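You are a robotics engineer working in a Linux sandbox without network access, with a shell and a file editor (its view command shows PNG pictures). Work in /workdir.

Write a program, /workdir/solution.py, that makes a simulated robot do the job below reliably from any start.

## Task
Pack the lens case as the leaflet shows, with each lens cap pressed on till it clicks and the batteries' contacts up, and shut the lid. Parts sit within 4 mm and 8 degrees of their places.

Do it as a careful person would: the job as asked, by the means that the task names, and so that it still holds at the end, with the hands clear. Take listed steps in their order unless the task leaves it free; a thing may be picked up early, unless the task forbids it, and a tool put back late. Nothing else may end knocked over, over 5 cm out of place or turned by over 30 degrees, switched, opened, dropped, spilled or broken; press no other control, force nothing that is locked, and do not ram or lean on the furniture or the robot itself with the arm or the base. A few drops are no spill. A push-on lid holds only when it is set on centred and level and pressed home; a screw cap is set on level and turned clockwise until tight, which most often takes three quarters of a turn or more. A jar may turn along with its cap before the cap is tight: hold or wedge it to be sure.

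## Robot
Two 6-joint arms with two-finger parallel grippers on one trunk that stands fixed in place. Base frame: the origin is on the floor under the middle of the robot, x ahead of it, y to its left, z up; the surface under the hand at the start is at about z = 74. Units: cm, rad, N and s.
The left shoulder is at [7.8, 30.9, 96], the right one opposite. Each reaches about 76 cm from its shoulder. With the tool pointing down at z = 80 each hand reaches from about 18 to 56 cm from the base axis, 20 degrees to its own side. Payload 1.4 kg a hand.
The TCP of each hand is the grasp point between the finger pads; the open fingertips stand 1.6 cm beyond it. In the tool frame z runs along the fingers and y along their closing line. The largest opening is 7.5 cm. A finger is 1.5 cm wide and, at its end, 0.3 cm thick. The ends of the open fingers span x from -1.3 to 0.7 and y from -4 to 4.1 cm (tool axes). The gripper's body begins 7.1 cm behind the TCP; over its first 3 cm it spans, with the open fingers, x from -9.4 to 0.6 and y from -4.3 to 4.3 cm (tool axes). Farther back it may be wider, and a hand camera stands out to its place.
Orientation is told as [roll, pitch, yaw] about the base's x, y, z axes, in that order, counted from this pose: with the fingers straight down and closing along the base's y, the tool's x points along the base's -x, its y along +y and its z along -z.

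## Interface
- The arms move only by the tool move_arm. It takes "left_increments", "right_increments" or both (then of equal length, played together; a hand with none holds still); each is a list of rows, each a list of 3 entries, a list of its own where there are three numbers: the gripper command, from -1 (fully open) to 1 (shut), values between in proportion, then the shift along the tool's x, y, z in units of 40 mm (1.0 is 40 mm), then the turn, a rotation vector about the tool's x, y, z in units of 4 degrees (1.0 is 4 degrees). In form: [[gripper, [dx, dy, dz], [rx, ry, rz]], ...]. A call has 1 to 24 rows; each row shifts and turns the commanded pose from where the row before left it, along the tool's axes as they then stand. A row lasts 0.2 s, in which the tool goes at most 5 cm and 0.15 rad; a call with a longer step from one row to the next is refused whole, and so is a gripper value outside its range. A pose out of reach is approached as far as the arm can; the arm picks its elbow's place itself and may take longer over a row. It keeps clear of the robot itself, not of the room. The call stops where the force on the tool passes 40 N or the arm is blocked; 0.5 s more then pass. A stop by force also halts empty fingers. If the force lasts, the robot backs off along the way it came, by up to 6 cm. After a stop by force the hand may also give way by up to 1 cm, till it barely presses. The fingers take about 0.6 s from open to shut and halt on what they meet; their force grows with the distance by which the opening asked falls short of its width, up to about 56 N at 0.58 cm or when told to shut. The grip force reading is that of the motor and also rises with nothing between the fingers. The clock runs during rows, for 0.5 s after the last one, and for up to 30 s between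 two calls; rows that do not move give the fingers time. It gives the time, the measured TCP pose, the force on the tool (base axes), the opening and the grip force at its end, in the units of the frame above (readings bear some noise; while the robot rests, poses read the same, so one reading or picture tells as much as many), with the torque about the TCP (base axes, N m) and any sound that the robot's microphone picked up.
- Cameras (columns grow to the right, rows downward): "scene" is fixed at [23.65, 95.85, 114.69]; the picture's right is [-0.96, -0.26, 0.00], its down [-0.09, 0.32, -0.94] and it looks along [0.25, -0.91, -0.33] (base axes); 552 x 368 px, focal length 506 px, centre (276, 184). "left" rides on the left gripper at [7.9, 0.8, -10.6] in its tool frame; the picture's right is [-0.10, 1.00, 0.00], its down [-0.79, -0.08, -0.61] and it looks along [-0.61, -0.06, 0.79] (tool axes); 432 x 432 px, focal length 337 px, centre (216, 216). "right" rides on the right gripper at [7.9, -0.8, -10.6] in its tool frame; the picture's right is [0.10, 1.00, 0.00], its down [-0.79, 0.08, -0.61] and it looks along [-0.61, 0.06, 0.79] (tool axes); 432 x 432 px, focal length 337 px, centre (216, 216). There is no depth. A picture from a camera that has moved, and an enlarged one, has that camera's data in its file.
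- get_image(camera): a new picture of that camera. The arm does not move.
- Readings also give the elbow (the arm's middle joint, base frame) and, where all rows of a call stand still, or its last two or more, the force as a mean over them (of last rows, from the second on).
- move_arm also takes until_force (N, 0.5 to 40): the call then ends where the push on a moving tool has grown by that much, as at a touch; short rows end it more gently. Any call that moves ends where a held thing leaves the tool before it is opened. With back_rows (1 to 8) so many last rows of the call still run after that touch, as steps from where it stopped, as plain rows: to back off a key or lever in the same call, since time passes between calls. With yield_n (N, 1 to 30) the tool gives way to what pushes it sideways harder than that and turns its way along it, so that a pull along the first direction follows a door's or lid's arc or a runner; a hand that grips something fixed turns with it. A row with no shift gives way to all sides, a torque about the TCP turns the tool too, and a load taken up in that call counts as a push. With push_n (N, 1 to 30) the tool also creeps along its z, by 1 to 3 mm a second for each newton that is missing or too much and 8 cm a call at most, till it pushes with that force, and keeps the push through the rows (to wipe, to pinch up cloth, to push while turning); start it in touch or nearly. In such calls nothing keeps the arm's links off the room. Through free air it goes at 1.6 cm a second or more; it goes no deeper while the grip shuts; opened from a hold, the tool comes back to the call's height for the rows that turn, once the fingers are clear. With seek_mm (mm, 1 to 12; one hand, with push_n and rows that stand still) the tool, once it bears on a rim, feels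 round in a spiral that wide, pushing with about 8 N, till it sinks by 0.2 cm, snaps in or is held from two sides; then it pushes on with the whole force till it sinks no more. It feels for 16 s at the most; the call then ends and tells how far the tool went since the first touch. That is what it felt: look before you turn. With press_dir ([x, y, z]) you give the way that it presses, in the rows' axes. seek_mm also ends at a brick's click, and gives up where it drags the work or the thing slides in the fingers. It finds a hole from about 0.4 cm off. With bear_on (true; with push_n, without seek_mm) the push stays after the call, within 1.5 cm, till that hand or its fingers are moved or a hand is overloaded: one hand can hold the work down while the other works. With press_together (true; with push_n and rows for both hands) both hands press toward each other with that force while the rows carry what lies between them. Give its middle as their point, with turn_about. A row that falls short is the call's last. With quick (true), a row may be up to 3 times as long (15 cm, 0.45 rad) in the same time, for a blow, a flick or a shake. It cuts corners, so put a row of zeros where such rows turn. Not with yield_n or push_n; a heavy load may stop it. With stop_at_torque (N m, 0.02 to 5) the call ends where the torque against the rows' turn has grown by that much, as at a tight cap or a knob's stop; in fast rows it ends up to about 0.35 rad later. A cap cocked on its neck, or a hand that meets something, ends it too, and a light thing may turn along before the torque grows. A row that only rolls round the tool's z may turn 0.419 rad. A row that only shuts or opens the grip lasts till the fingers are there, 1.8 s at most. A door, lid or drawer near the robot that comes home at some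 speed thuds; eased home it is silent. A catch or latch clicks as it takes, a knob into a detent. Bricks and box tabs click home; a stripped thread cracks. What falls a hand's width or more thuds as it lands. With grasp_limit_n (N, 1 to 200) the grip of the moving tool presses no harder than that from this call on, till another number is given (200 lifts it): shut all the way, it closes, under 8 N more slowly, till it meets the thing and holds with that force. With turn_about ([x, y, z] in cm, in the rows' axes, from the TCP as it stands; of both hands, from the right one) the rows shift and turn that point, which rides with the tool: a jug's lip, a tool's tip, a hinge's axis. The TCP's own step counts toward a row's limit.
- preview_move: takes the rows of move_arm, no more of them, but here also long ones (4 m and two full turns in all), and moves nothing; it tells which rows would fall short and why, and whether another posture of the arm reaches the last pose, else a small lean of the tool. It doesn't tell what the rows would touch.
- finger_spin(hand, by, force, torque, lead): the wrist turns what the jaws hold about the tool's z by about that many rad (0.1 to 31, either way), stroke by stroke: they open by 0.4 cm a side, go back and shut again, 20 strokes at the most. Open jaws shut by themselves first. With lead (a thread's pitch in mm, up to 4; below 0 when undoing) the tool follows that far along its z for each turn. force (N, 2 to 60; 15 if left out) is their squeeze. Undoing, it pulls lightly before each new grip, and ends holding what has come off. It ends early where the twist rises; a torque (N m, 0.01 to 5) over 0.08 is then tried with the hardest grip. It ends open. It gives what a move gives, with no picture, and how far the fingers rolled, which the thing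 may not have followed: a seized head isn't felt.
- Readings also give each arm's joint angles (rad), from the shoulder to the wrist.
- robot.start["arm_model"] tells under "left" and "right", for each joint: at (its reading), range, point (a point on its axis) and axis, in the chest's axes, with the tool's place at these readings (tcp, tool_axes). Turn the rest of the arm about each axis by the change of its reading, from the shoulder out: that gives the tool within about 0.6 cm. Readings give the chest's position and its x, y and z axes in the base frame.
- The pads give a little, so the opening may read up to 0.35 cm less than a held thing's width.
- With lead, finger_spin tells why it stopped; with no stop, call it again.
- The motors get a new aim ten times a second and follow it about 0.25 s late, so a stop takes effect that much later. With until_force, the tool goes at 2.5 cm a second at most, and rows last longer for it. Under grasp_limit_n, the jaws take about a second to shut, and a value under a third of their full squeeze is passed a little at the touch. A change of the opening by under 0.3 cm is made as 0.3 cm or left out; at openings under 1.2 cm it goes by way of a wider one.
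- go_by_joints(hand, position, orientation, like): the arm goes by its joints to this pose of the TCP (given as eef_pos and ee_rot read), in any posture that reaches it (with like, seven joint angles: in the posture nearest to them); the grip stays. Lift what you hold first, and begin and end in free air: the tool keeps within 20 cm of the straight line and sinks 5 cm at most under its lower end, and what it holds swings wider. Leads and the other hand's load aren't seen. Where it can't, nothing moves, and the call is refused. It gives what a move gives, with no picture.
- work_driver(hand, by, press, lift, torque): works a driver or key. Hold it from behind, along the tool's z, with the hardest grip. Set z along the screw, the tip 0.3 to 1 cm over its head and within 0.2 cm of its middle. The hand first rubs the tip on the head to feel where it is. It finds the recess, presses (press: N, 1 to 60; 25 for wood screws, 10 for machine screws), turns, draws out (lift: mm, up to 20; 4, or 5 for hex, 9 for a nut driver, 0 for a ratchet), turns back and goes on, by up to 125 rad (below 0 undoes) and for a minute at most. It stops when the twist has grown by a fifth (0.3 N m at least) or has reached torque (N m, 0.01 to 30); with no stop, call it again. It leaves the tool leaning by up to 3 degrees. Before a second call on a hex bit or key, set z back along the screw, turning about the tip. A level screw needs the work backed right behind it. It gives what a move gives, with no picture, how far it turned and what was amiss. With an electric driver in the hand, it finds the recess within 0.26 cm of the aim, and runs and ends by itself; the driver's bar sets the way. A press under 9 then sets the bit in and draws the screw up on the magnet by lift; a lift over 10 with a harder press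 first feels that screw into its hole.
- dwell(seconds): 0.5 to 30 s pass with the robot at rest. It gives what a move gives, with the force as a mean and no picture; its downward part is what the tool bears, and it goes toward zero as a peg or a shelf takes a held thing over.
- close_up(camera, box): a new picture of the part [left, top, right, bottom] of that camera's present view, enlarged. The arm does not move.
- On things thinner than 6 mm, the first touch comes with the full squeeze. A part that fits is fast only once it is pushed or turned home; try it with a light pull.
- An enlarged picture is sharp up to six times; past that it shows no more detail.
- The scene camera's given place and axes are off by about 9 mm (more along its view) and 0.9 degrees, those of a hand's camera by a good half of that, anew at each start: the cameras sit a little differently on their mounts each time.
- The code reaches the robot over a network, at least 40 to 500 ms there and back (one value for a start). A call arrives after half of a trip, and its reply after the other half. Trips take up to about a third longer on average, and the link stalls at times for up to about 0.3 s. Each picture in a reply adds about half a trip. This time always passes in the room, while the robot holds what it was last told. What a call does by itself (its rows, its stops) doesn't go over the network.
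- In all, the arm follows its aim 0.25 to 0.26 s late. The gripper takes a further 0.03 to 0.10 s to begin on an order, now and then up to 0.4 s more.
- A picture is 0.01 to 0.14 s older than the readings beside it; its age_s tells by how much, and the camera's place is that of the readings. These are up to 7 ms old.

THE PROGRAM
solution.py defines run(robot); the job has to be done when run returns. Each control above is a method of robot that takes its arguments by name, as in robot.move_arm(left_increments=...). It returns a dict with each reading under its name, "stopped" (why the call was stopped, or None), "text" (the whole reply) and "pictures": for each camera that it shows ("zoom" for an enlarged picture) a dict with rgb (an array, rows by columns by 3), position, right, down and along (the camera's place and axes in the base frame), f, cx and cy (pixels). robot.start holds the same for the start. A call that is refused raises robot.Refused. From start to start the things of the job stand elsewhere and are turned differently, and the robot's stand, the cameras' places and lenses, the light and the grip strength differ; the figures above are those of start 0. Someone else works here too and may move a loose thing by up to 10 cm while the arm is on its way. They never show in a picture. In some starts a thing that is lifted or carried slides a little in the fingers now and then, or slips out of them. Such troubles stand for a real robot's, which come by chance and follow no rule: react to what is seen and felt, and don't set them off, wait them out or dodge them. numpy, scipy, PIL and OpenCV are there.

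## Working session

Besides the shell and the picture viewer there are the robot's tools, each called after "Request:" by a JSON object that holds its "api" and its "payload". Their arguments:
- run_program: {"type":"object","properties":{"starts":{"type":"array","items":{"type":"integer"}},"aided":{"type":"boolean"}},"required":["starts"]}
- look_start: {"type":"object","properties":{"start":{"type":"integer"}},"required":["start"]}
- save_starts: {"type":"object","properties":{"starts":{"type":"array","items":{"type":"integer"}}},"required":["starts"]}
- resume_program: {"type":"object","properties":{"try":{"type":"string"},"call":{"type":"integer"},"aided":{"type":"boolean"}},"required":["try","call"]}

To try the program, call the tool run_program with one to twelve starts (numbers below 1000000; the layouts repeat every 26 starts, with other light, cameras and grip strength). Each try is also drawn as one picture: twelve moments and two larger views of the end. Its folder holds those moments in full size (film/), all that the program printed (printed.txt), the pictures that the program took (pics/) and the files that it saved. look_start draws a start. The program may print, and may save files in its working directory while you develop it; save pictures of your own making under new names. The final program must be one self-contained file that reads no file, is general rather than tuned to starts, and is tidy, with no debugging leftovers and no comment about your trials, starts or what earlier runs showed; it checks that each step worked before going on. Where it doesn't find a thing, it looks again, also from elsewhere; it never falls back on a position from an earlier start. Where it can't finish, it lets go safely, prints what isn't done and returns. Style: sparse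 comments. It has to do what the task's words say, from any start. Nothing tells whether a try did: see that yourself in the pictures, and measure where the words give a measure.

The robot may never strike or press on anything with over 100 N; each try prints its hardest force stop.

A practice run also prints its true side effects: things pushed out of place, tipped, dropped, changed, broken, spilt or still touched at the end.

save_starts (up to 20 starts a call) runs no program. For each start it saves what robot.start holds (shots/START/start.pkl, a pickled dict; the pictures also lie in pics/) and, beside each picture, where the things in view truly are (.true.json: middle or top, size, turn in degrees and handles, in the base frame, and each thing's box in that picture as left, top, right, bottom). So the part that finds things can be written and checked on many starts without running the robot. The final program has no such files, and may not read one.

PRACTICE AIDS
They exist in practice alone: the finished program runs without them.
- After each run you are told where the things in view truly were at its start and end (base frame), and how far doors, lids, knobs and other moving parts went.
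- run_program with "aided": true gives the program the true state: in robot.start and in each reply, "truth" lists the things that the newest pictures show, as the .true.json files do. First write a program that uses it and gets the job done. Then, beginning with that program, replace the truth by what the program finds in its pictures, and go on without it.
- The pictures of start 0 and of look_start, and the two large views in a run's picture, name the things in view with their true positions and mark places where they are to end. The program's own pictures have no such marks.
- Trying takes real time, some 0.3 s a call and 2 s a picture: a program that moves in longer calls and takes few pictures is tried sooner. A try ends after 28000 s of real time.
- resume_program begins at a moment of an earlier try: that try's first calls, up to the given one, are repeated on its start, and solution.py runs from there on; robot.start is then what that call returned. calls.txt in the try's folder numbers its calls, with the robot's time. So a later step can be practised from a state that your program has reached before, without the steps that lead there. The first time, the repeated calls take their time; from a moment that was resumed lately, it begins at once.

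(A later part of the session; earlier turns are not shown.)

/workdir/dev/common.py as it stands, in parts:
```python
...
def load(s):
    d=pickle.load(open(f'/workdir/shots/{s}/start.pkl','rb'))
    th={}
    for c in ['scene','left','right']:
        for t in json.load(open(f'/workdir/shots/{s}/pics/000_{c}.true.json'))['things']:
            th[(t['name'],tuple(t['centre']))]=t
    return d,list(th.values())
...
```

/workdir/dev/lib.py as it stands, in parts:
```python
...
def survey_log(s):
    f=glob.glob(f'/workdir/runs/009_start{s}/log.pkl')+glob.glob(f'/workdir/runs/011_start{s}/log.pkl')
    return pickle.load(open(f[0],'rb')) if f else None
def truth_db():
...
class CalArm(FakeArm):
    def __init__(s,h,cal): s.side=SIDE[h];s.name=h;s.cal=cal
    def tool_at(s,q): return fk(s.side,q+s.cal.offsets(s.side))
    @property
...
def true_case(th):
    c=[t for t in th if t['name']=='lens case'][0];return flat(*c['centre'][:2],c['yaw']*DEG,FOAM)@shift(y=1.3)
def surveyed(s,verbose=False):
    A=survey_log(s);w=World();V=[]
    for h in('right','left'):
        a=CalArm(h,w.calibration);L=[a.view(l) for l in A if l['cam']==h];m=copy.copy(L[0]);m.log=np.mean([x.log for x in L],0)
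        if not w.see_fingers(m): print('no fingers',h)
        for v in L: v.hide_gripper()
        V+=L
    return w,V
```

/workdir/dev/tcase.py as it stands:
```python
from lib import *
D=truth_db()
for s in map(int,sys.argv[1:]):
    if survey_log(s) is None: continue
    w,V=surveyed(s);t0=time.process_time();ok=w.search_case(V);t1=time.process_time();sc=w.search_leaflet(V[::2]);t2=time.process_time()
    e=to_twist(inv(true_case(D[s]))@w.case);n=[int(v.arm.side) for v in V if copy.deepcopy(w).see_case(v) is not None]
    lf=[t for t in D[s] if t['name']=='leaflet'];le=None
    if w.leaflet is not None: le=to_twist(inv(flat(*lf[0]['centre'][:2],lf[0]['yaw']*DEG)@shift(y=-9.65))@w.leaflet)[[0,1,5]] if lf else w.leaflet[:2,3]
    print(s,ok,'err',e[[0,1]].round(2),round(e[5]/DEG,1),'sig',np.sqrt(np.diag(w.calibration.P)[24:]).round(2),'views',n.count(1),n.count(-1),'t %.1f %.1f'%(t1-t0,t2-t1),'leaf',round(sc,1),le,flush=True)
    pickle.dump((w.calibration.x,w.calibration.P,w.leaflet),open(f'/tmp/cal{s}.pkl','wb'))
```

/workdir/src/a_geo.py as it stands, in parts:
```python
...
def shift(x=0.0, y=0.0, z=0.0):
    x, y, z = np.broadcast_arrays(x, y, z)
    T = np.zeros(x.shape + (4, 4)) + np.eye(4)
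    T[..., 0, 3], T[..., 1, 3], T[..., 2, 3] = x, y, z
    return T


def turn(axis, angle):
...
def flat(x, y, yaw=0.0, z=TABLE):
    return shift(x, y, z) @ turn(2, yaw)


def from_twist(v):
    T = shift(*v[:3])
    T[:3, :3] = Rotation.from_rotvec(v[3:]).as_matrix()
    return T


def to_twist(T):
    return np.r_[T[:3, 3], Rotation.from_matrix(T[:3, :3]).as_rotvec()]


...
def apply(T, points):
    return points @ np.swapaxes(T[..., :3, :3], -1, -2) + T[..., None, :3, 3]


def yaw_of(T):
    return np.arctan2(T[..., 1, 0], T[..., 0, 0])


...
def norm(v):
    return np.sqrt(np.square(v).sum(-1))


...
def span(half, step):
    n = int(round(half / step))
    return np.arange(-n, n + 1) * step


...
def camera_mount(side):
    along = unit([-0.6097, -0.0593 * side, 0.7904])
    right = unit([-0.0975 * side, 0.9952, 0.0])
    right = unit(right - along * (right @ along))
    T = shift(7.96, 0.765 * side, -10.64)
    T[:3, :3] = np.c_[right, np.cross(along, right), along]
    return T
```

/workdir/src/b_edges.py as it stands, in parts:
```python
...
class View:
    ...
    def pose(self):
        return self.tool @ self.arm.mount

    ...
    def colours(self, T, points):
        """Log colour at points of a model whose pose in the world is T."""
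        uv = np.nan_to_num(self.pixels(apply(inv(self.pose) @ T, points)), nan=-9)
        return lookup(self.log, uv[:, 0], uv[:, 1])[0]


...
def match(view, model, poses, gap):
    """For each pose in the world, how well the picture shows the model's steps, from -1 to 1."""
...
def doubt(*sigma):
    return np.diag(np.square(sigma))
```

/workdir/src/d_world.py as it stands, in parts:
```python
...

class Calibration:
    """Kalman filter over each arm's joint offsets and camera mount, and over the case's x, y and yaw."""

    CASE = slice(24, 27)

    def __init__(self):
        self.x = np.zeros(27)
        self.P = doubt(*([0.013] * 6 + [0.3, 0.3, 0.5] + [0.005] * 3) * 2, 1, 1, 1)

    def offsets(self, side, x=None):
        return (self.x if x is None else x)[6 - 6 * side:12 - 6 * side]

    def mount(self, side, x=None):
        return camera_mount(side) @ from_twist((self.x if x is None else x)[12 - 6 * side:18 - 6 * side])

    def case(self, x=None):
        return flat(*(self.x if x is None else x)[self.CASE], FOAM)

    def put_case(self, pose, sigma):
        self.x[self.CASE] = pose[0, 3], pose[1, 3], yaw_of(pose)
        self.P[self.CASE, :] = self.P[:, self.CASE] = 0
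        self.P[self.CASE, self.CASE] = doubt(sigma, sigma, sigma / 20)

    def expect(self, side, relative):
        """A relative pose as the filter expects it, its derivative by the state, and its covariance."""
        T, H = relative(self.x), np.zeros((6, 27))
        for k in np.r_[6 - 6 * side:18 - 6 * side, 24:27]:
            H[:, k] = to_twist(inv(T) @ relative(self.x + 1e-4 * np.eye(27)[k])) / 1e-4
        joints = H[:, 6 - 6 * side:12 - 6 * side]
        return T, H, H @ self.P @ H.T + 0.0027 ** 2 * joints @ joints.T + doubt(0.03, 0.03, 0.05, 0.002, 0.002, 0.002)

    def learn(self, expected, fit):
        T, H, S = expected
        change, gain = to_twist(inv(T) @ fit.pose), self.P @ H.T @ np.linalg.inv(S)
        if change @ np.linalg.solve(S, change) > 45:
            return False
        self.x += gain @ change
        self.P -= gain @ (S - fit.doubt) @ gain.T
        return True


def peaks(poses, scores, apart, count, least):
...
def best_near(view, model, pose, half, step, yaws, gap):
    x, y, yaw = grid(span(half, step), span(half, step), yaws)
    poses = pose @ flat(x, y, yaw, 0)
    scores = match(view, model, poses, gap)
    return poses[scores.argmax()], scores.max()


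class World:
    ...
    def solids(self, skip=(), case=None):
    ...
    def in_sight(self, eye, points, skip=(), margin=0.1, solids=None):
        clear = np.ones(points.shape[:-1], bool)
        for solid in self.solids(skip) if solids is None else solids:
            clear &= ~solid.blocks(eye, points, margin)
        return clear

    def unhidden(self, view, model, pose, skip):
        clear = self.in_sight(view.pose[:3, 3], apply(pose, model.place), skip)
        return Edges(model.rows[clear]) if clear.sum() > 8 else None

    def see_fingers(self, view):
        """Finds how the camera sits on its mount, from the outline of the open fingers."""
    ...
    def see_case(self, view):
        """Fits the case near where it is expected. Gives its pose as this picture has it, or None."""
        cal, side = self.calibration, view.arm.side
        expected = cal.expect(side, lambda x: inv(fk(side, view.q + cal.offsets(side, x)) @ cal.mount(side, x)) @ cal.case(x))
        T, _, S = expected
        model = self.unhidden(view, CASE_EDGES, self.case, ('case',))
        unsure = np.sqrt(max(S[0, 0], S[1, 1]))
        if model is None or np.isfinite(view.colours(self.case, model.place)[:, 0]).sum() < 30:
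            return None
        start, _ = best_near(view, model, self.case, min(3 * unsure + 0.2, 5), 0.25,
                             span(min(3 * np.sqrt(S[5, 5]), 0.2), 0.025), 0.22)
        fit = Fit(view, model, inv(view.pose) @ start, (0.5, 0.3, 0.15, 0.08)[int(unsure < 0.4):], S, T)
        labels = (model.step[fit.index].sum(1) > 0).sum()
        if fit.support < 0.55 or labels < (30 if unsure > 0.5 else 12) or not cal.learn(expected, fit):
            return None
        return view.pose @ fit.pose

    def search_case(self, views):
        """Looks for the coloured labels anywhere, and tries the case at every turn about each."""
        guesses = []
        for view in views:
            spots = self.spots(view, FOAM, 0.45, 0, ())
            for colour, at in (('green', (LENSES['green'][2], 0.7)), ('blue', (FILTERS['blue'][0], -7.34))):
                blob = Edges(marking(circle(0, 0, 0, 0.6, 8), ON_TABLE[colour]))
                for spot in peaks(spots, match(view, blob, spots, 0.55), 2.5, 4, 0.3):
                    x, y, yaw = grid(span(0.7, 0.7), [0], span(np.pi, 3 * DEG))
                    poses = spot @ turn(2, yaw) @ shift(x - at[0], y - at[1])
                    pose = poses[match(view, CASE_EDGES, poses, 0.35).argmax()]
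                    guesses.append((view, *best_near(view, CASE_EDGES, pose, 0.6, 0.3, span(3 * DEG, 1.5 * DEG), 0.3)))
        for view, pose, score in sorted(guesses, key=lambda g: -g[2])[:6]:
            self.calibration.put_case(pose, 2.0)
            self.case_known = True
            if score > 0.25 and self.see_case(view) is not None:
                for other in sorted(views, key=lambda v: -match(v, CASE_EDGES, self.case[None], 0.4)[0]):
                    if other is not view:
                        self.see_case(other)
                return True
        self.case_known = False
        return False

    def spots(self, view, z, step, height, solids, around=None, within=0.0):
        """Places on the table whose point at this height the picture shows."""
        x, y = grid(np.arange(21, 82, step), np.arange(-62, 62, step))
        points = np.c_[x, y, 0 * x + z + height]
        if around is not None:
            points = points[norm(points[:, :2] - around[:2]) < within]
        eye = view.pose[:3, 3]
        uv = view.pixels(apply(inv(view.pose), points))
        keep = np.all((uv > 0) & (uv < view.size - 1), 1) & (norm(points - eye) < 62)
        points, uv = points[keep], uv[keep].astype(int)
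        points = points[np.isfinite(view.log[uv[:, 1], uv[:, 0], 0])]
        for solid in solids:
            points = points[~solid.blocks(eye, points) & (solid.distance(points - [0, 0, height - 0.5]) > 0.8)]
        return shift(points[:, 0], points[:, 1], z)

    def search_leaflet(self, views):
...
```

```bash
cd /workdir; python - <<'E'
s=open('/workdir/src/d_world.py').read()
a=s.index('class Calibration:');b=s.index('    def learn(')
s=s[:a]+'''class Calibration:
    """Kalman filter over the case's x, y and yaw and, for each arm, the errors of its joints, base and camera."""

    SIGMA = [0.01, 0.008, 0.008, 0.035, 0.025, 0.04] + [0.9, 0.35, 0.2, 0.003, 0.007, 1e-4] + [0.3, 0.3, 0.5] + [0.004] * 3
    BASE_TILT = -1 * DEG

    def __init__(self):
        self.x = np.zeros(39)
        self.forget()

    def forget(self):
        self.P = doubt(2, 2, 0.1, *self.SIGMA * 2)

    def errors(self, side, x=None):
        return (self.x if x is None else x)[12 - 9 * side:30 - 9 * side].reshape(3, 6)

    def base(self, side, x=None):
        foot = shift(6, 30 * side, 96)
        return foot @ from_twist(self.errors(side, x)[1]) @ turn(1, self.BASE_TILT) @ inv(foot)

    def tool(self, side, q, x=None):
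        return self.base(side, x) @ fk(side, q + self.errors(side, x)[0])

    def joints(self, side, T):
        """The joint readings at which the tool truly is at T."""
        return ik(side, inv(self.base(side)) @ T) - self.errors(side)[0]

    def mount(self, side, x=None):
        return camera_mount(side) @ from_twist(self.errors(side, x)[2])

    def case(self, x=None):
        return flat(*(self.x if x is None else x)[:3], FOAM)

    def put_case(self, pose, sigma):
        self.x[:3] = pose[0, 3], pose[1, 3], yaw_of(pose)
        self.P[:3, :] = self.P[:, :3] = 0
        self.P[:3, :3] = doubt(sigma, sigma, sigma / 15)

    def expect(self, side, relative):
        """A relative pose as the filter expects it, its derivative by the state, and its covariance."""
        T, H = relative(self.x), np.zeros((6, len(self.x)))
        for k in np.r_[:3, 12 - 9 * side:30 - 9 * side]:
            H[:, k] = to_twist(inv(T) @ relative(self.x + 1e-4 * np.eye(len(self.x))[k])) / 1e-4
        joints = H[:, 12 - 9 * side:18 - 9 * side]
        return T, H, H @ self.P @ H.T + 0.0022 ** 2 * joints @ joints.T + doubt(0.03, 0.03, 0.05, 0.002, 0.002, 0.002)

'''+s[b:]
s=s.replace("inv(fk(side, view.q + cal.offsets(side, x)) @ cal.mount(side, x))","inv(cal.tool(side, view.q, x) @ cal.mount(side, x))")
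s=s.replace('''                for other in sorted(views, key=lambda v: -match(v, CASE_EDGES, self.case[None], 0.4)[0]):
                    if other is not view:
                        self.see_case(other)
                return True''','''                return True''')
s=s.replace('''    def spots(''','''    def calibrate(self, views, fingers):
        """The second round starts afresh from the first one's result, so that an early misfit doesn't stay."""
        for _ in range(2):
            waiting = list(views)
            while waiting:
                waiting.sort(key=lambda v: -match(v, CASE_EDGES, self.case[None], 0.4)[0] + 9 * (self.shown(v) < 60))
                self.see_case(waiting.pop(0))
            if fingers:
                self.calibration.forget()
                for view in fingers:
                    self.see_fingers(view)
                fingers = None

    def shown(self, view):
        return np.isfinite(view.colours(self.case, CASE_EDGES.place)[:, 0]).sum()

    def spots(''')
open('/workdir/src/d_world.py','w').write(s)
s=open('/workdir/dev/lib.py').read()
s=s.replace("return fk(s.side,q+s.cal.offsets(s.side))","return s.cal.tool(s.side,q)").replace("V=[]\n    for h in('right'","V=[];w.F=[]\n    for h in('right'").replace("        V+=L","        V+=L;w.F.append(m)")
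open('/workdir/dev/lib.py','w').write(s)
s=open('/workdir/dev/tcase.py').read()
s=s.replace("ok=w.search_case(V);","ok=w.search_case(V[::2]);w.calibrate(V,w.F);").replace("P)[24:]","P)[:2]").replace("sc=w.search_leaflet(V[::2])","sc=0").replace("copy.deepcopy(w)","copy.deepcopy(w0)").replace(";n=[int",";w0=copy.copy(w);w0.F=None;n=[int").replace("'leaf',round(sc,1),le","w.calibration.x[[6,7,8,24,25,26]]/DEG")
open('/workdir/dev/tcase.py','w').write(s)
E
cat > dev/par.sh <<'E'
export OMP_NUM_THREADS=1 OPENBLAS_NUM_THREADS=1
s=$1; shift; a=(); b=(); i=0; for x in "$@"; do if (( i%2 )); then b+=($x); else a+=($x); fi; i=$((i+1)); done
python $s "${a[@]}" > /tmp/o1 2>&1 & python $s "${b[@]}" > /tmp/o2 2>&1; wait; cat /tmp/o1 /tmp/o2
E
bash dev/par.sh dev/tcase.py $(seq 0 24) | sort -n
```

```text
0 True err [ 0.01 -0.29] 0.3 sig [0.61 0.32] views 7 7 t 14.8 0.0 [ 2.001  0.382 -1.743  0.901 -0.164  2.082]
1 True err [ 0.16 -0.57] -0.7 sig [0.61 0.33] views 9 8 t 14.3 0.0 [0.273 1.58  3.562 3.684 0.579 1.24 ]
2 True err [0.33 0.03] -0.4 sig [0.62 0.38] views 7 10 t 15.1 0.0 [ 2.461  1.755  1.643  0.17  -0.953 -0.506]
3 True err [-0.44  0.62] -0.2 sig [0.61 0.39] views 8 10 t 13.6 0.0 [-1.598 -1.142  0.209 -1.027 -1.161 -1.66 ]
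4 True err [0.03 0.56] -0.3 sig [0.61 0.38] views 9 9 t 15.3 0.0 [ 0.905  1.25   1.767 -2.085  1.898 -4.005]
5 True err [0.12 0.94] -0.1 sig [0.62 0.33] views 6 7 t 14.8 0.0 [-0.94   0.077  0.361 -2.573  1.751  3.381]
6 True err [-0.16  0.55] -0.5 sig [0.61 0.36] views 9 9 t 11.1 0.0 [-2.776  0.878  0.653  1.2   -2.791  3.188]
7 True err [-0.54  0.22] -0.1 sig [0.62 0.33] views 6 9 t 12.2 0.0 [-2.862 -0.469  4.003  1.341  0.444  3.678]
8 True err [ 1.33 -0.42] -0.5 sig [0.61 0.45] views 9 8 t 14.8 0.0 [-4.671  0.699  3.538 -0.572  2.562  1.943]
9 True err [-0.22 -0.29] 0.3 sig [0.61 0.36] views 7 9 t 15.0 0.0 [ 0.213 -0.067 -3.035  0.274 -2.737  0.942]
10 True err [-0.08 -0.6 ] 0.1 sig [0.61 0.38] views 8 10 t 14.2 0.0 [-2.966 -0.558  0.09   2.791 -1.953  2.851]
11 True err [-0.33  0.35] -0.2 sig [0.62 0.33] views 10 6 t 14.0 0.0 [-1.998 -0.759  1.997  1.088 -0.49   2.706]
12 True err [-0.45 -0.29] 0.4 sig [0.61 0.34] views 7 8 t 16.3 0.0 [ 2.21  -2.285 -0.412  0.623 -0.735  0.974]
13 True err [-0.08 -0.23] 0.1 sig [0.61 0.34] views 7 9 t 17.6 0.0 [ 0.347 -1.119 -1.881  1.884  1.091  3.325]
14 True err [0.19 0.1 ] -0.1 sig [0.61 0.32] views 7 7 t 13.7 0.0 [ 0.682  0.249  0.464 -0.466  0.565 -1.677]
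15 True err [-0.03  0.29] 0.4 sig [0.61 0.37] views 7 9 t 14.6 0.0 [ 0.844  0.911  1.256 -0.838 -1.033  4.479]
16 True err [ 0.11 -0.23] -0.5 sig [0.61 0.34] views 9 7 t 12.5 0.0 [ 1.355  0.126 -0.272 -0.828  1.06   4.288]
17 True err [ 0.52 -0.28] -0.4 sig [0.61 0.38] views 9 7 t 14.6 0.0 [ 1.688  2.735  0.625 -3.197 -1.08  -1.449]
18 True err [-1.03  0.02] -0.2 sig [0.61 0.37] views 7 9 t 14.9 0.0 [ 0.47  -0.488  0.222 -4.14   1.229 -0.574]
19 True err [-0.17 -1.48] -0.0 sig [0.61 0.34] views 11 8 t 16.2 0.0 [ 2.708 -1.097 -0.217  4.858 -1.449  1.951]
20 True err [-0.55 -0.36] -0.1 sig [0.61 0.43] views 8 9 t 15.1 0.0 [ 2.897  0.817 -2.709  1.629 -0.708 -3.526]
21 True err [0.57 0.01] -0.9 sig [0.61 0.37] views 9 9 t 16.3 0.0 [-0.982  3.273  0.715  1.732  0.194  0.123]
23 True err [0.27 0.09] 0.2 sig [0.88 0.67] views 0 6 t 15.9 0.0 [ 0.     0.     0.     1.219 -1.185  0.854]
24 True err [ 0.14 -0.49] -0.3 sig [0.61 0.33] views 7 9 t 15.5 0.0 [-0.192 -0.675  0.449  3.308  0.606 -4.292]
```

```bash
cd /workdir; python - <<'E'
s=open('/workdir/src/d_world.py').read()
a=s.index("        for _ in range(2):\n            waiting");b=s.index('    def shown(')
s=s[:a]+'''        for again in (False, True):
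            if again:
                self.calibration.forget()
                for view in fingers:
                    self.see_fingers(view)
            for view in sorted(views, key=self.shown, reverse=True):
                self.see_case(view)

'''+s[b:]
s=s.replace("        return np.isfinite(view.colours(self.case, CASE_EDGES.place)[:, 0]).sum()","""        clear = self.in_sight(view.pose[:3, 3], apply(self.case, CASE_EDGES.place), ('case',))
        return (clear & np.isfinite(view.colours(self.case, CASE_EDGES.place)[:, 0])).sum()""")
s=s.replace("""        cal, side = self.calibration, view.arm.side
""","""        cal, side = self.calibration, view.arm.side
        if self.shown(view) < 30:
            return None
""")
s=s.replace("""        if model is None or np.isfinite(view.colours(self.case, model.place)[:, 0]).sum() < 30:
            return None
""","")
s+='''
    def fit_standing(self, view, thing, pose, sigma=0.5):
        """Fits a thing that stands upright at about this pose; None if too little of it shows."""
        model = self.unhidden(view, thing.model, pose, (thing, self.rack) if thing.kind == 'filter' else (thing,))
        if model is None:
            return None
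        fit = Fit(view, model, inv(view.pose) @ pose, (0.3, 0.15, 0.08),
                  doubt(sigma, sigma, 0.15, 0.008, 0.008, 0.1 if thing.period else 0.001))
        fit.seen *= len(model.rows) / len(thing.model.rows)
        fit.score = match(view, model, fit.world[None], 0.15)[0]
        fit.range = norm(fit.pose[:3, 3])
        return fit if fit.seen > 0.3 else None

    def sightings(self, view, things, around=None, within=0.0):
        """Every place where this picture seems to show one of these things."""
        found, spots = [], {}
        big = [s for s in self.solids() if isinstance(s.owner, str)]
        for thing in {t.name: t for t in things}.values():
            step = 0.35 if thing.gap < 0.5 else 0.7
            if thing.kind not in spots:
                spots[thing.kind] = self.spots(view, TABLE, step, 0.8 * thing.size[2], big, around, within)
            poses = spots[thing.kind]
            if thing is self.rack:
                poses = (poses[::2, None] @ turn(2, np.arange(0, np.pi, 0.2))).reshape(-1, 4, 4)
            many = 6 if thing.kind == 'battery' else 2
            for pose in peaks(poses, match(view, thing.rough, poses, thing.gap), 2.5, many, 0.3):
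                if thing.kind == 'battery':
                    pose, _ = best_near(view, thing.model, pose, 1.0, 0.2, span(np.pi / 2, 0.22), 0.2)
                pose, score = best_near(view, thing.model, pose, step, step / 3, span(0.12 * bool(thing.period), 0.04), 0.17)
                fit = self.fit_standing(view, thing, pose) if score > 0.25 else None
                if fit:
                    fit.thing, fit.view = thing, view
                    found.append(fit)
        return found
'''
open('/workdir/src/d_world.py','w').write(s)
E
cat >> dev/lib.py <<'E'
def tname(t): return {'lens':f'{t.colour}-ringed lens','cap':f'{t.colour} lens cap','battery':'camera battery','rack':'filter rack','filter':f'{t.colour} filter'}[t.kind]
def calibrated(s):
    w,V=surveyed(s);w.calibration.x,w.calibration.P,_=pickle.load(open(f'/tmp/cal{s}.pkl','rb'));w.case_known=True
    th=truth_db()[s];G=w.case@inv(true_case(th));T={}
    for t in th: T.setdefault(t['name'],[]).append(G@flat(*t['centre'][:2],t.get('yaw',0)*DEG))
    return w,V,T
E
cat > dev/tparts.py <<'E'
from lib import *
for s in map(int,sys.argv[1:]):
    if survey_log(s) is None: continue
    w,V,T=calibrated(s);t0=time.process_time();R=[]
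    if 'leaflet' in T: w.leaflet=T['leaflet'][0]@shift(y=-9.65)
    things=[p for p in w.parts if p.kind!='filter']+[w.rack]
    for i,v in enumerate(V):
        for f in w.sightings(v,things):
            e=min(norm(t[:2,3]-f.world[:2,3]) for t in T[tname(f.thing)])
            near=min(((norm(t[:2,3]-f.world[:2,3]),n) for n in T for t in T[n]))
            R.append((s,i,f.thing.name,e,f.score,f.support,f.seen,f.range,near[1] if near[0]<3 else '',f.world))
    print(s,time.process_time()-t0,flush=True);pickle.dump(R,open(f'/tmp/sight{s}.pkl','wb'))
E
cat > dev/tp2.py <<'E'
from lib import *
R=sum([pickle.load(open(f,'rb')) for f in glob.glob('/tmp/sight*.pkl')],[])
for n in sorted({r[2] for r in R}):
    a=[r for r in R if r[2]==n];q=lambda r:r[4]*r[5]
    t=[r for r in a if r[3]<1];f=sorted([r for r in a if r[3]>=1],key=q,reverse=True)
    best={}
    for r in t: best[r[0]]=max(best.get(r[0],0),q(r))
    print(n,len(t),len(f),'err',np.percentile([r[3] for r in t],[50,90,99]).round(2),'true q',np.percentile([q(r) for r in t],[5,25,50]).round(2),'best',len(best),np.sort(list(best.values()))[:3].round(2))
    print('   false',[(r[0],r[1],round(float(q(r)),2),r[8][:8]) for r in f[:3]],[(r[0],r[1],round(float(q(r)),2)) for r in f if not r[8]][:4])
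E
bash dev/par.sh dev/tparts.py $(seq 0 24) | sort -n | head -4; python dev/tp2.py
```

```text
0 29.873185656
1 31.103625383
2 33.896220723
3 33.687863373999996
battery 153 2392 err [0.26 0.49 0.94] true q [0.25 0.7  0.88] best 24 [0.79 0.88 0.89]
   false [(17, 17, 0.67, 'orange f'), (0, 16, 0.32, 'orange f'), (2, 16, 0.31, 'orange f')] [(12, 1, 0.27), (6, 4, 0.26), (24, 21, 0.25), (16, 1, 0.24)]
green cap 154 444 err [0.28 0.51 0.72] true q [0.44 0.62 0.73] best 24 [0.63 0.65 0.69]
   false [(23, 23, 0.66, ''), (17, 15, 0.61, 'lens cas'), (7, 22, 0.44, 'green-ri')] [(23, 23, 0.66), (19, 11, 0.4), (23, 17, 0.39), (9, 13, 0.35)]
green lens 113 1027 err [0.24 0.44 0.59] true q [0.39 0.5  0.62] best 23 [0.47 0.56 0.56]
   false [(9, 22, 1.0, 'red-ring'), (9, 12, 0.84, 'white-ri'), (9, 13, 0.78, 'white-ri')] [(23, 13, 0.75), (23, 12, 0.63), (12, 17, 0.5), (12, 18, 0.44)]
rack 168 577 err [0.2  0.43 0.89] true q [0.38 0.58 0.68] best 24 [0.02 0.6  0.71]
   false [(7, 22, 1.0, 'filter r'), (7, 21, 0.83, 'filter r'), (7, 23, 0.71, 'filter r')] [(18, 14, 0.68), (9, 1, 0.58), (1, 12, 0.55), (3, 5, 0.52)]
red cap 153 746 err [0.29 0.54 0.75] true q [0.58 0.69 0.83] best 24 [0.68 0.71 0.85]
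   false [(23, 23, 0.93, 'yellow l'), (4, 6, 0.89, 'yellow l'), (6, 10, 0.88, 'yellow l')] [(15, 11, 0.5), (4, 5, 0.32), (3, 12, 0.3), (5, 4, 0.28)]
red lens 140 987 err [0.17 0.39 0.74] true q [0.33 0.44 0.56] best 22 [0.3  0.4  0.48]
   false [(4, 5, 0.66, 'yellow-r'), (15, 11, 0.64, 'yellow-r'), (20, 13, 0.62, 'yellow-r')] [(23, 19, 0.57), (23, 12, 0.52), (23, 13, 0.51), (15, 16, 0.4)]
white cap 109 1037 err [0.27 0.49 0.76] true q [0.46 0.65 0.81] best 20 [0.77 0.82 0.86]
   false [(10, 9, 0.93, 'green le'), (19, 9, 0.81, 'green le'), (21, 9, 0.78, 'green le')] [(2, 11, 0.62), (20, 0, 0.62), (23, 23, 0.6), (23, 16, 0.6)]
white lens 119 1028 err [0.21 0.36 0.47] true q [0.46 0.61 0.7 ] best 23 [0.53 0.56 0.59]
   false [(9, 23, 0.76, 'green-ri'), (24, 20, 0.76, 'green-ri'), (18, 23, 0.75, 'yellow-r')] [(23, 20, 0.49), (10, 22, 0.41), (12, 17, 0.41), (24, 5, 0.4)]
yellow cap 151 861 err [0.28 0.53 0.65] true q [0.5  0.7  0.82] best 23 [0.7  0.73 0.73]
   false [(9, 1, 0.91, 'red lens'), (11, 15, 0.89, 'red lens'), (10, 23, 0.88, 'red lens')] [(15, 11, 0.51), (13, 14, 0.47), (23, 16, 0.44), (23, 23, 0.38)]
yellow lens 112 1028 err [0.23 0.42 0.63] true q [0.37 0.51 0.61] best 22 [0.1  0.43 0.54]
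   false [(15, 18, 0.8, 'red-ring'), (23, 19, 0.78, 'yellow-r'), (18, 3, 0.73, 'red-ring')] [(23, 13, 0.67), (23, 12, 0.63), (23, 12, 0.61), (23, 14, 0.6)]
```

```bash
cd /workdir; ls; ls src dev; wc -l src/*; cat src/a_geo.py
```

```text
dev
pics
runs
shots
solution.py
src
start0
view
dev:
__pycache__
ard.py
ba.py
common.py
dims.py
emod.py
fing.py
kin.py
leaf.py
lib.py
mot.py
obs.py
par.sh
t1.py
t2.py
t3.py
t4.py
t5.py
t6.py
t7.py
tab.py
tcase.py
tp2.py
tparts.py
truth.json

src:
a_geo.py
b_edges.py
c_models.py
d_world.py
  136 src/a_geo.py
  198 src/b_edges.py
  143 src/c_models.py
  232 src/d_world.py
  709 total
"""Packs the lens case: lenses, caps, filters, batteries, then shuts the lid. Units: cm, rad, N."""
import cv2
import numpy as np
from scipy.spatial.transform import Rotation

cv2.setNumThreads(1)
DEG = np.pi / 180
TABLE = 74.0
EX, EY, EZ = np.eye(3)


# Rigid transforms, as 4 x 4 matrices with any leading axes.

def shift(x=0.0, y=0.0, z=0.0):
    x, y, z = np.broadcast_arrays(x, y, z)
    T = np.zeros(x.shape + (4, 4)) + np.eye(4)
    T[..., 0, 3], T[..., 1, 3], T[..., 2, 3] = x, y, z
    return T


def turn(axis, angle):
    T = np.zeros(np.shape(angle) + (4, 4)) + np.eye(4)
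    i, j = (axis + 1) % 3, (axis + 2) % 3
    T[..., i, i] = T[..., j, j] = np.cos(angle)
    T[..., j, i] = np.sin(angle)
    T[..., i, j] = -T[..., j, i]
    return T


def flat(x, y, yaw=0.0, z=TABLE):
    return shift(x, y, z) @ turn(2, yaw)


def from_twist(v):
    T = shift(*v[:3])
    T[:3, :3] = Rotation.from_rotvec(v[3:]).as_matrix()
    return T


def to_twist(T):
    return np.r_[T[:3, 3], Rotation.from_matrix(T[:3, :3]).as_rotvec()]


def inv(T):
    U = np.zeros_like(T)
    U[..., :3, :3] = np.swapaxes(T[..., :3, :3], -1, -2)
    U[..., :3, 3] = -(U[..., :3, :3] @ T[..., :3, 3:])[..., 0]
    U[..., 3, 3] = 1
    return U


def apply(T, points):
    return points @ np.swapaxes(T[..., :3, :3], -1, -2) + T[..., None, :3, 3]


def yaw_of(T):
    return np.arctan2(T[..., 1, 0], T[..., 0, 0])


def lean_of(T):
    return np.arccos(np.clip(T[..., 2, 2], -1, 1))


def level(T, z):
    return flat(T[..., 0, 3], T[..., 1, 3], yaw_of(T), z)


def wrap(angle, period=2 * np.pi):
    return (angle + period / 2) % period - period / 2


def norm(v):
    return np.sqrt(np.square(v).sum(-1))


def unit(v):
    v = np.asarray(v, float)
    return v / np.maximum(norm(v), 1e-9)[..., None]


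def grid(*axes):
    return [a.ravel() for a in np.meshgrid(*axes, indexing='ij')]


def span(half, step):
    n = int(round(half / step))
    return np.arange(-n, n + 1) * step


# Arm kinematics. side is +1 for the left arm and -1 for the right one.
# Joints: heading, shoulder, elbow, wrist pitch, wrist side, roll.

UPPER, FORE, WRIST, HAND, OFFSET, BEND = 26.4, 25.23, 7.41, 16.64, 4.4, 0.24
Q_LOW = np.array([-1.9, -1.1, BEND + 0.22, -1.5, -1.48, -2.0])
Q_HIGH = np.array([1.9, 1.7, 2.7, 1.5, 1.48, 2.0])
DOWN = np.diag([-1.0, 1.0, -1.0, 1.0])


def links(side, q):
    q = np.moveaxis(np.asarray(q, float), -1, 0)
    upper = shift(6, 30 * side, 96) @ turn(2, q[0]) @ shift(2) @ turn(1, q[1])
    fore = upper @ shift(z=UPPER) @ turn(1, q[2] - BEND)
    wrist = fore @ shift(z=FORE) @ turn(1, q[3] + BEND)
    tool = wrist @ shift(z=WRIST) @ turn(0, q[4]) @ turn(2, q[5]) @ shift(OFFSET, 0, HAND)
    return upper, fore, wrist, tool


def fk(side, q):
    return links(side, q)[3]


def ik(side, T):
    joint = T[..., :3, 3] - T[..., :3, :3] @ [OFFSET, 0, HAND] - [6, 30 * side, 96]
    heading = np.arctan2(joint[..., 1], joint[..., 0])
    M = turn(2, -heading) @ T
    pitch = np.arctan2(M[..., 0, 2], M[..., 2, 2]) % (2 * np.pi)
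    r = norm(joint[..., :2]) - 2 - WRIST * np.sin(pitch)
    z = joint[..., 2] - WRIST * np.cos(pitch)
    elbow = np.arccos(np.clip((r * r + z * z - UPPER ** 2 - FORE ** 2) / (2 * UPPER * FORE), -1, 1))
    shoulder = np.arctan2(r, z) - np.arctan2(FORE * np.sin(elbow), UPPER + FORE * np.cos(elbow))
    return np.stack([heading, shoulder, elbow + BEND, pitch - shoulder - elbow - BEND,
                     -np.arcsin(np.clip(M[..., 1, 2], -1, 1)), np.arctan2(M[..., 1, 0], M[..., 1, 1])], -1)


def slack(q):
    """How far the joints are from their limits; negative where the pose is out of reach."""
    return np.minimum(q - Q_LOW, Q_HIGH - q).min(-1)


def camera_mount(side):
    along = unit([-0.6097, -0.0593 * side, 0.7904])
    right = unit([-0.0975 * side, 0.9952, 0.0])
    right = unit(right - along * (right @ along))
    T = shift(7.96, 0.765 * side, -10.64)
    T[:3, :3] = np.c_[right, np.cross(along, right), along]
    return T
```

```bash
cd /workdir; cat src/b_edges.py
```

```text
# Pictures, and models made of edge points that are matched against them.

def lookup(image, u, v):
    u, v = np.atleast_2d(u - 0.5).astype(np.float32), np.atleast_2d(v - 0.5).astype(np.float32)
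    return cv2.remap(image, u, v, cv2.INTER_LINEAR, borderValue=(np.nan,) * 4)


class View:
    """A hand camera's picture as log colour; what the gripper hides is NaN."""

    def __init__(self, picture, arm):
        self.arm, self.q, self.width = arm, arm.q.copy(), arm.width
        self.f, self.centre = picture['f'], np.array([picture['cx'], picture['cy']])
        rgb = np.asarray(picture['rgb'], np.float32)
        self.size = np.array(rgb.shape[1::-1])
        self.log = cv2.GaussianBlur(np.log((rgb + 12) / (330 - rgb)), (0, 0), 0.7)

    @property
    def tool(self):
        return self.arm.tool_at(self.q)

    @property
    def pose(self):
        return self.tool @ self.arm.mount

    def pixels(self, points):
        depth = np.where(points[..., 2:] > 1, points[..., 2:], np.nan)
        return points[..., :2] / depth * self.f + self.centre

    def hide(self, corners, margin):
        """Blanks the outline of a convex body whose corners are given in the camera's frame."""
        points = corners[:, :2] / np.maximum(corners[:, 2:], 0.5) * self.f + self.centre
        hull = cv2.convexHull(np.clip(points, -2e4, 2e4).astype(np.int32))
        mask = np.zeros(self.log.shape[:2], np.uint8)
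        cv2.fillConvexPoly(mask, hull, 1)
        cv2.polylines(mask, [hull], True, 1, max(1, int(2 * margin * self.f)))
        self.log[mask > 0] = np.nan

    def hide_gripper(self, margin=0.012):
        for hull in gripper_hulls(self.width):
            self.hide(apply(inv(self.arm.mount), hull), margin)

    def colours(self, T, points):
        """Log colour at points of a model whose pose in the world is T."""
        uv = np.nan_to_num(self.pixels(apply(inv(self.pose) @ T, points)), nan=-9)
        return lookup(self.log, uv[:, 0], uv[:, 1])[0]


class Edges:
    """Each point has a place, a tangent, a way outward, a face that must be seen, one that must not,
    and the colour step expected from outside to inside (zero where any step will do)."""

    def __init__(self, *pieces):
        self.rows = np.vstack(pieces)
        self.place, self.tangent, self.out, self.front, self.back, self.step = np.split(self.rows, 6, 1)

    def facing(self, eye):
        ray = unit(eye[..., None, :] - self.place)
        return ((ray * self.front).sum(-1) > 0.12) & ((ray * self.back).sum(-1) <= 0.05)


def edge_rows(*columns):
    return np.hstack(np.broadcast_arrays(*[np.atleast_2d(c) for c in columns]))


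def circle(x, y, z, radius, count):
    a = np.arange(count) * 2 * np.pi / count
    out = np.c_[np.cos(a), np.sin(a), 0 * a]
    return out * radius + [x, y, z], np.cross(EZ, out), out


def oblong(x, y, z, length, width, spacing):
    parts = []
    for out, half, across in ((EX, length, width), (EY, width, length)):
        count = max(1, int(round(across / spacing)))
        along = (np.arange(count)[:, None] + 0.5 - count / 2) / count * (across - 0.1)
        for sign in (1, -1):
            tangent = np.cross(EZ, sign * out)
            parts.append(edge_rows([x, y, z] + sign * out * half / 2 + along * tangent, tangent, sign * out))
    return np.split(np.vstack(parts), 3, 1)


def marking(curve, step):
    return edge_rows(*curve, EZ, 0 * EZ, unit(step))


def top_edge(curve, step):
    place, tangent, out = curve
    return edge_rows(place, tangent, unit(out + EZ), EZ, out, unit(step))


def side_edge(curve, step, inside=1):
    """A level line on an upright face; inside is +1 where the inside lies above it."""
    place, tangent, out = curve
    return edge_rows(place, tangent, inside * unit(out - EZ), out, 0 * EZ, unit(step))


def match(view, model, poses, gap):
    """For each pose in the world, how well the picture shows the model's steps, from -1 to 1."""
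    if not len(poses):
        return np.zeros(0)
    channels, which = np.unique(model.step, axis=0, return_inverse=True)
    blur = max(0.3, 0.4 * gap * view.f / np.median(norm(poses[::17, :3, 3] - view.pose[:3, 3])))
    images = [cv2.GaussianBlur(view.log @ c.astype(np.float32), (0, 0), blur) if c.any() else None for c in channels]
    lens = np.array([[view.f, 0, view.centre[0], 0], [0, view.f, view.centre[1], 0], [0, 0, 1, 0]])
    scores = []
    for start in range(0, len(poses), 2000):
        T = inv(view.pose) @ poses[start:start + 2000]
        P, eye = (lens @ T).astype(np.float32), inv(T)[:, :3, 3]
        eye = (eye / norm(eye)[:, None]).astype(np.float32)
        total, count, due = np.zeros((3, len(T)))
        for k, image in enumerate(images):
            if image is None:
                continue
            pick = which.ravel() == k
            sides = []
            for sign in (-1, 1):
                X = np.c_[model.place[pick] + sign * gap * model.out[pick], np.ones(pick.sum())].T.astype(np.float32)
                depth = 1 / np.maximum(P[:, 2] @ X, 1e-3)
                sides.append(lookup(image, P[:, 0] @ X * depth, P[:, 1] @ X * depth))
            step = sides[0] - sides[1]
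            facing = (eye @ model.front[pick].T.astype(np.float32) > 0.12) \
                & (eye @ model.back[pick].T.astype(np.float32) <= 0.05)
            seen = facing & (step == step)
            total += np.where(seen, np.clip(step * 3.3, -1, 1), 0).sum(1)
            count += seen.sum(1)
            due += facing.sum(1)
        scores.append(total / (0.65 * count + 0.35 * due + 1e-6))
    return np.concatenate(scores)


def find_edges(view, model, T, reach):
    """Looks up to reach (cm) across each edge of the model, posed at T in the camera's frame."""
    index = np.flatnonzero(model.facing(inv(T)[:3, 3]))
    X = apply(T, model.place[index])
    uv = view.pixels(X)
    along = unit(view.pixels(X + 0.01 * model.tangent[index] @ T[:3, :3].T) - uv)
    normal = np.c_[-along[:, 1], along[:, 0]]
    normal *= np.sign(((view.pixels(X + 0.01 * model.out[index] @ T[:3, :3].T) - uv) * normal).sum(1))[:, None]
    keep = np.all((uv > 0) & (uv < view.size), 1) & np.isfinite(normal[:, 0])
    index, X, uv, normal = index[keep], X[keep], uv[keep], normal[keep]
    if not len(index):
        return index, uv, normal, np.zeros(0, bool)
    pixels = np.maximum(reach * view.f / X[:, 2], 2.0)
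    pitch = np.maximum(pixels / 14, 0.5)
    offsets = np.arange(-17, 18) * pitch[:, None]
    line = lookup(view.log, uv[:, :1] + offsets * normal[:, :1], uv[:, 1:] + offsets * normal[:, 1:])
    step, offsets = line[:, :-4] - line[:, 4:], offsets[:, 3:-3]
    clear = np.isfinite(step[:, 11:20, 0]).all(1)
    step = np.nan_to_num(step)
    size, wanted = norm(step), model.step[index]
    strength = np.where(wanted.any(1)[:, None], (step * wanted[:, None]).sum(2), size)
    before, peak, after = strength[:, :-2], strength[:, 1:-1], strength[:, 2:]
    chroma = np.abs(wanted.sum(1))[:, None] < 0.9
    good = (peak >= before) & (peak > after) & (peak > 0.09) & (np.abs(offsets) <= pixels[:, None]) \
        & (peak > np.where(chroma, 0.15, 0.6) * size[:, 1:-1])
    merit = good * np.sqrt(np.abs(peak)) * np.exp(-0.7 * (offsets / pixels[:, None]) ** 2)
    at = np.arange(len(index)), merit.argmax(1)
    fine = 0.5 * (before[at] - after[at]) / np.minimum(before[at] - 2 * peak[at] + after[at], -1e-6)
    found = uv + (offsets[at] + np.clip(fine, -1, 1) * pitch)[:, None] * normal
    return index[clear], found[clear], normal[clear], good[at][clear]


class Fit:
    """Moves a model from the pose T (camera frame) onto the picture's edges. The pose is expected at
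    prior, with the covariance doubt along and about the model's axes."""

    def __init__(self, view, model, T, reaches, doubt, prior=None):
        prior, firmness = T if prior is None else prior, np.linalg.inv(doubt)
        self.info = np.zeros((6, 6))
        for reach in reaches:
            self.support, self.count, self.seen, self.index = 0.0, 0, 0.0, []
            index, found, normal, good = find_edges(view, model, T, reach)
            if good.sum() < 6:
                break
            place, found, normal = model.place[index[good]], found[good], normal[good]
            for _ in range(3):
                X = apply(T, place)
                scale = view.f / X[:, 2]
                error = np.nan_to_num(((found - view.pixels(X)) * normal).sum(1), nan=99)
                push = np.c_[normal, -(normal * X[:, :2]).sum(1) / X[:, 2]] * scale[:, None] @ T[:3, :3]
                J = np.c_[push, np.cross(place, push)]
                weight = 0.5 / (np.maximum(reach * scale / 3, 0.6) ** 2 + error ** 2)
                self.info = J.T @ (J * weight[:, None])
                pull = J.T @ (weight * error) - firmness @ to_twist(inv(prior) @ T)
                T = T @ from_twist(np.linalg.solve(self.info + firmness, pull))
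            self.index = index[good][np.abs(error) < np.maximum(0.05 * scale, 0.9)]
            self.count = len(self.index)
            self.support = self.count / len(index)
            self.seen = len(index) / max(1, model.facing(inv(T)[:3, 3]).sum())
        self.pose, self.world = T, view.pose @ T
        self.doubt = np.linalg.inv(self.info + firmness)


def doubt(*sigma):
    return np.diag(np.square(sigma))
```

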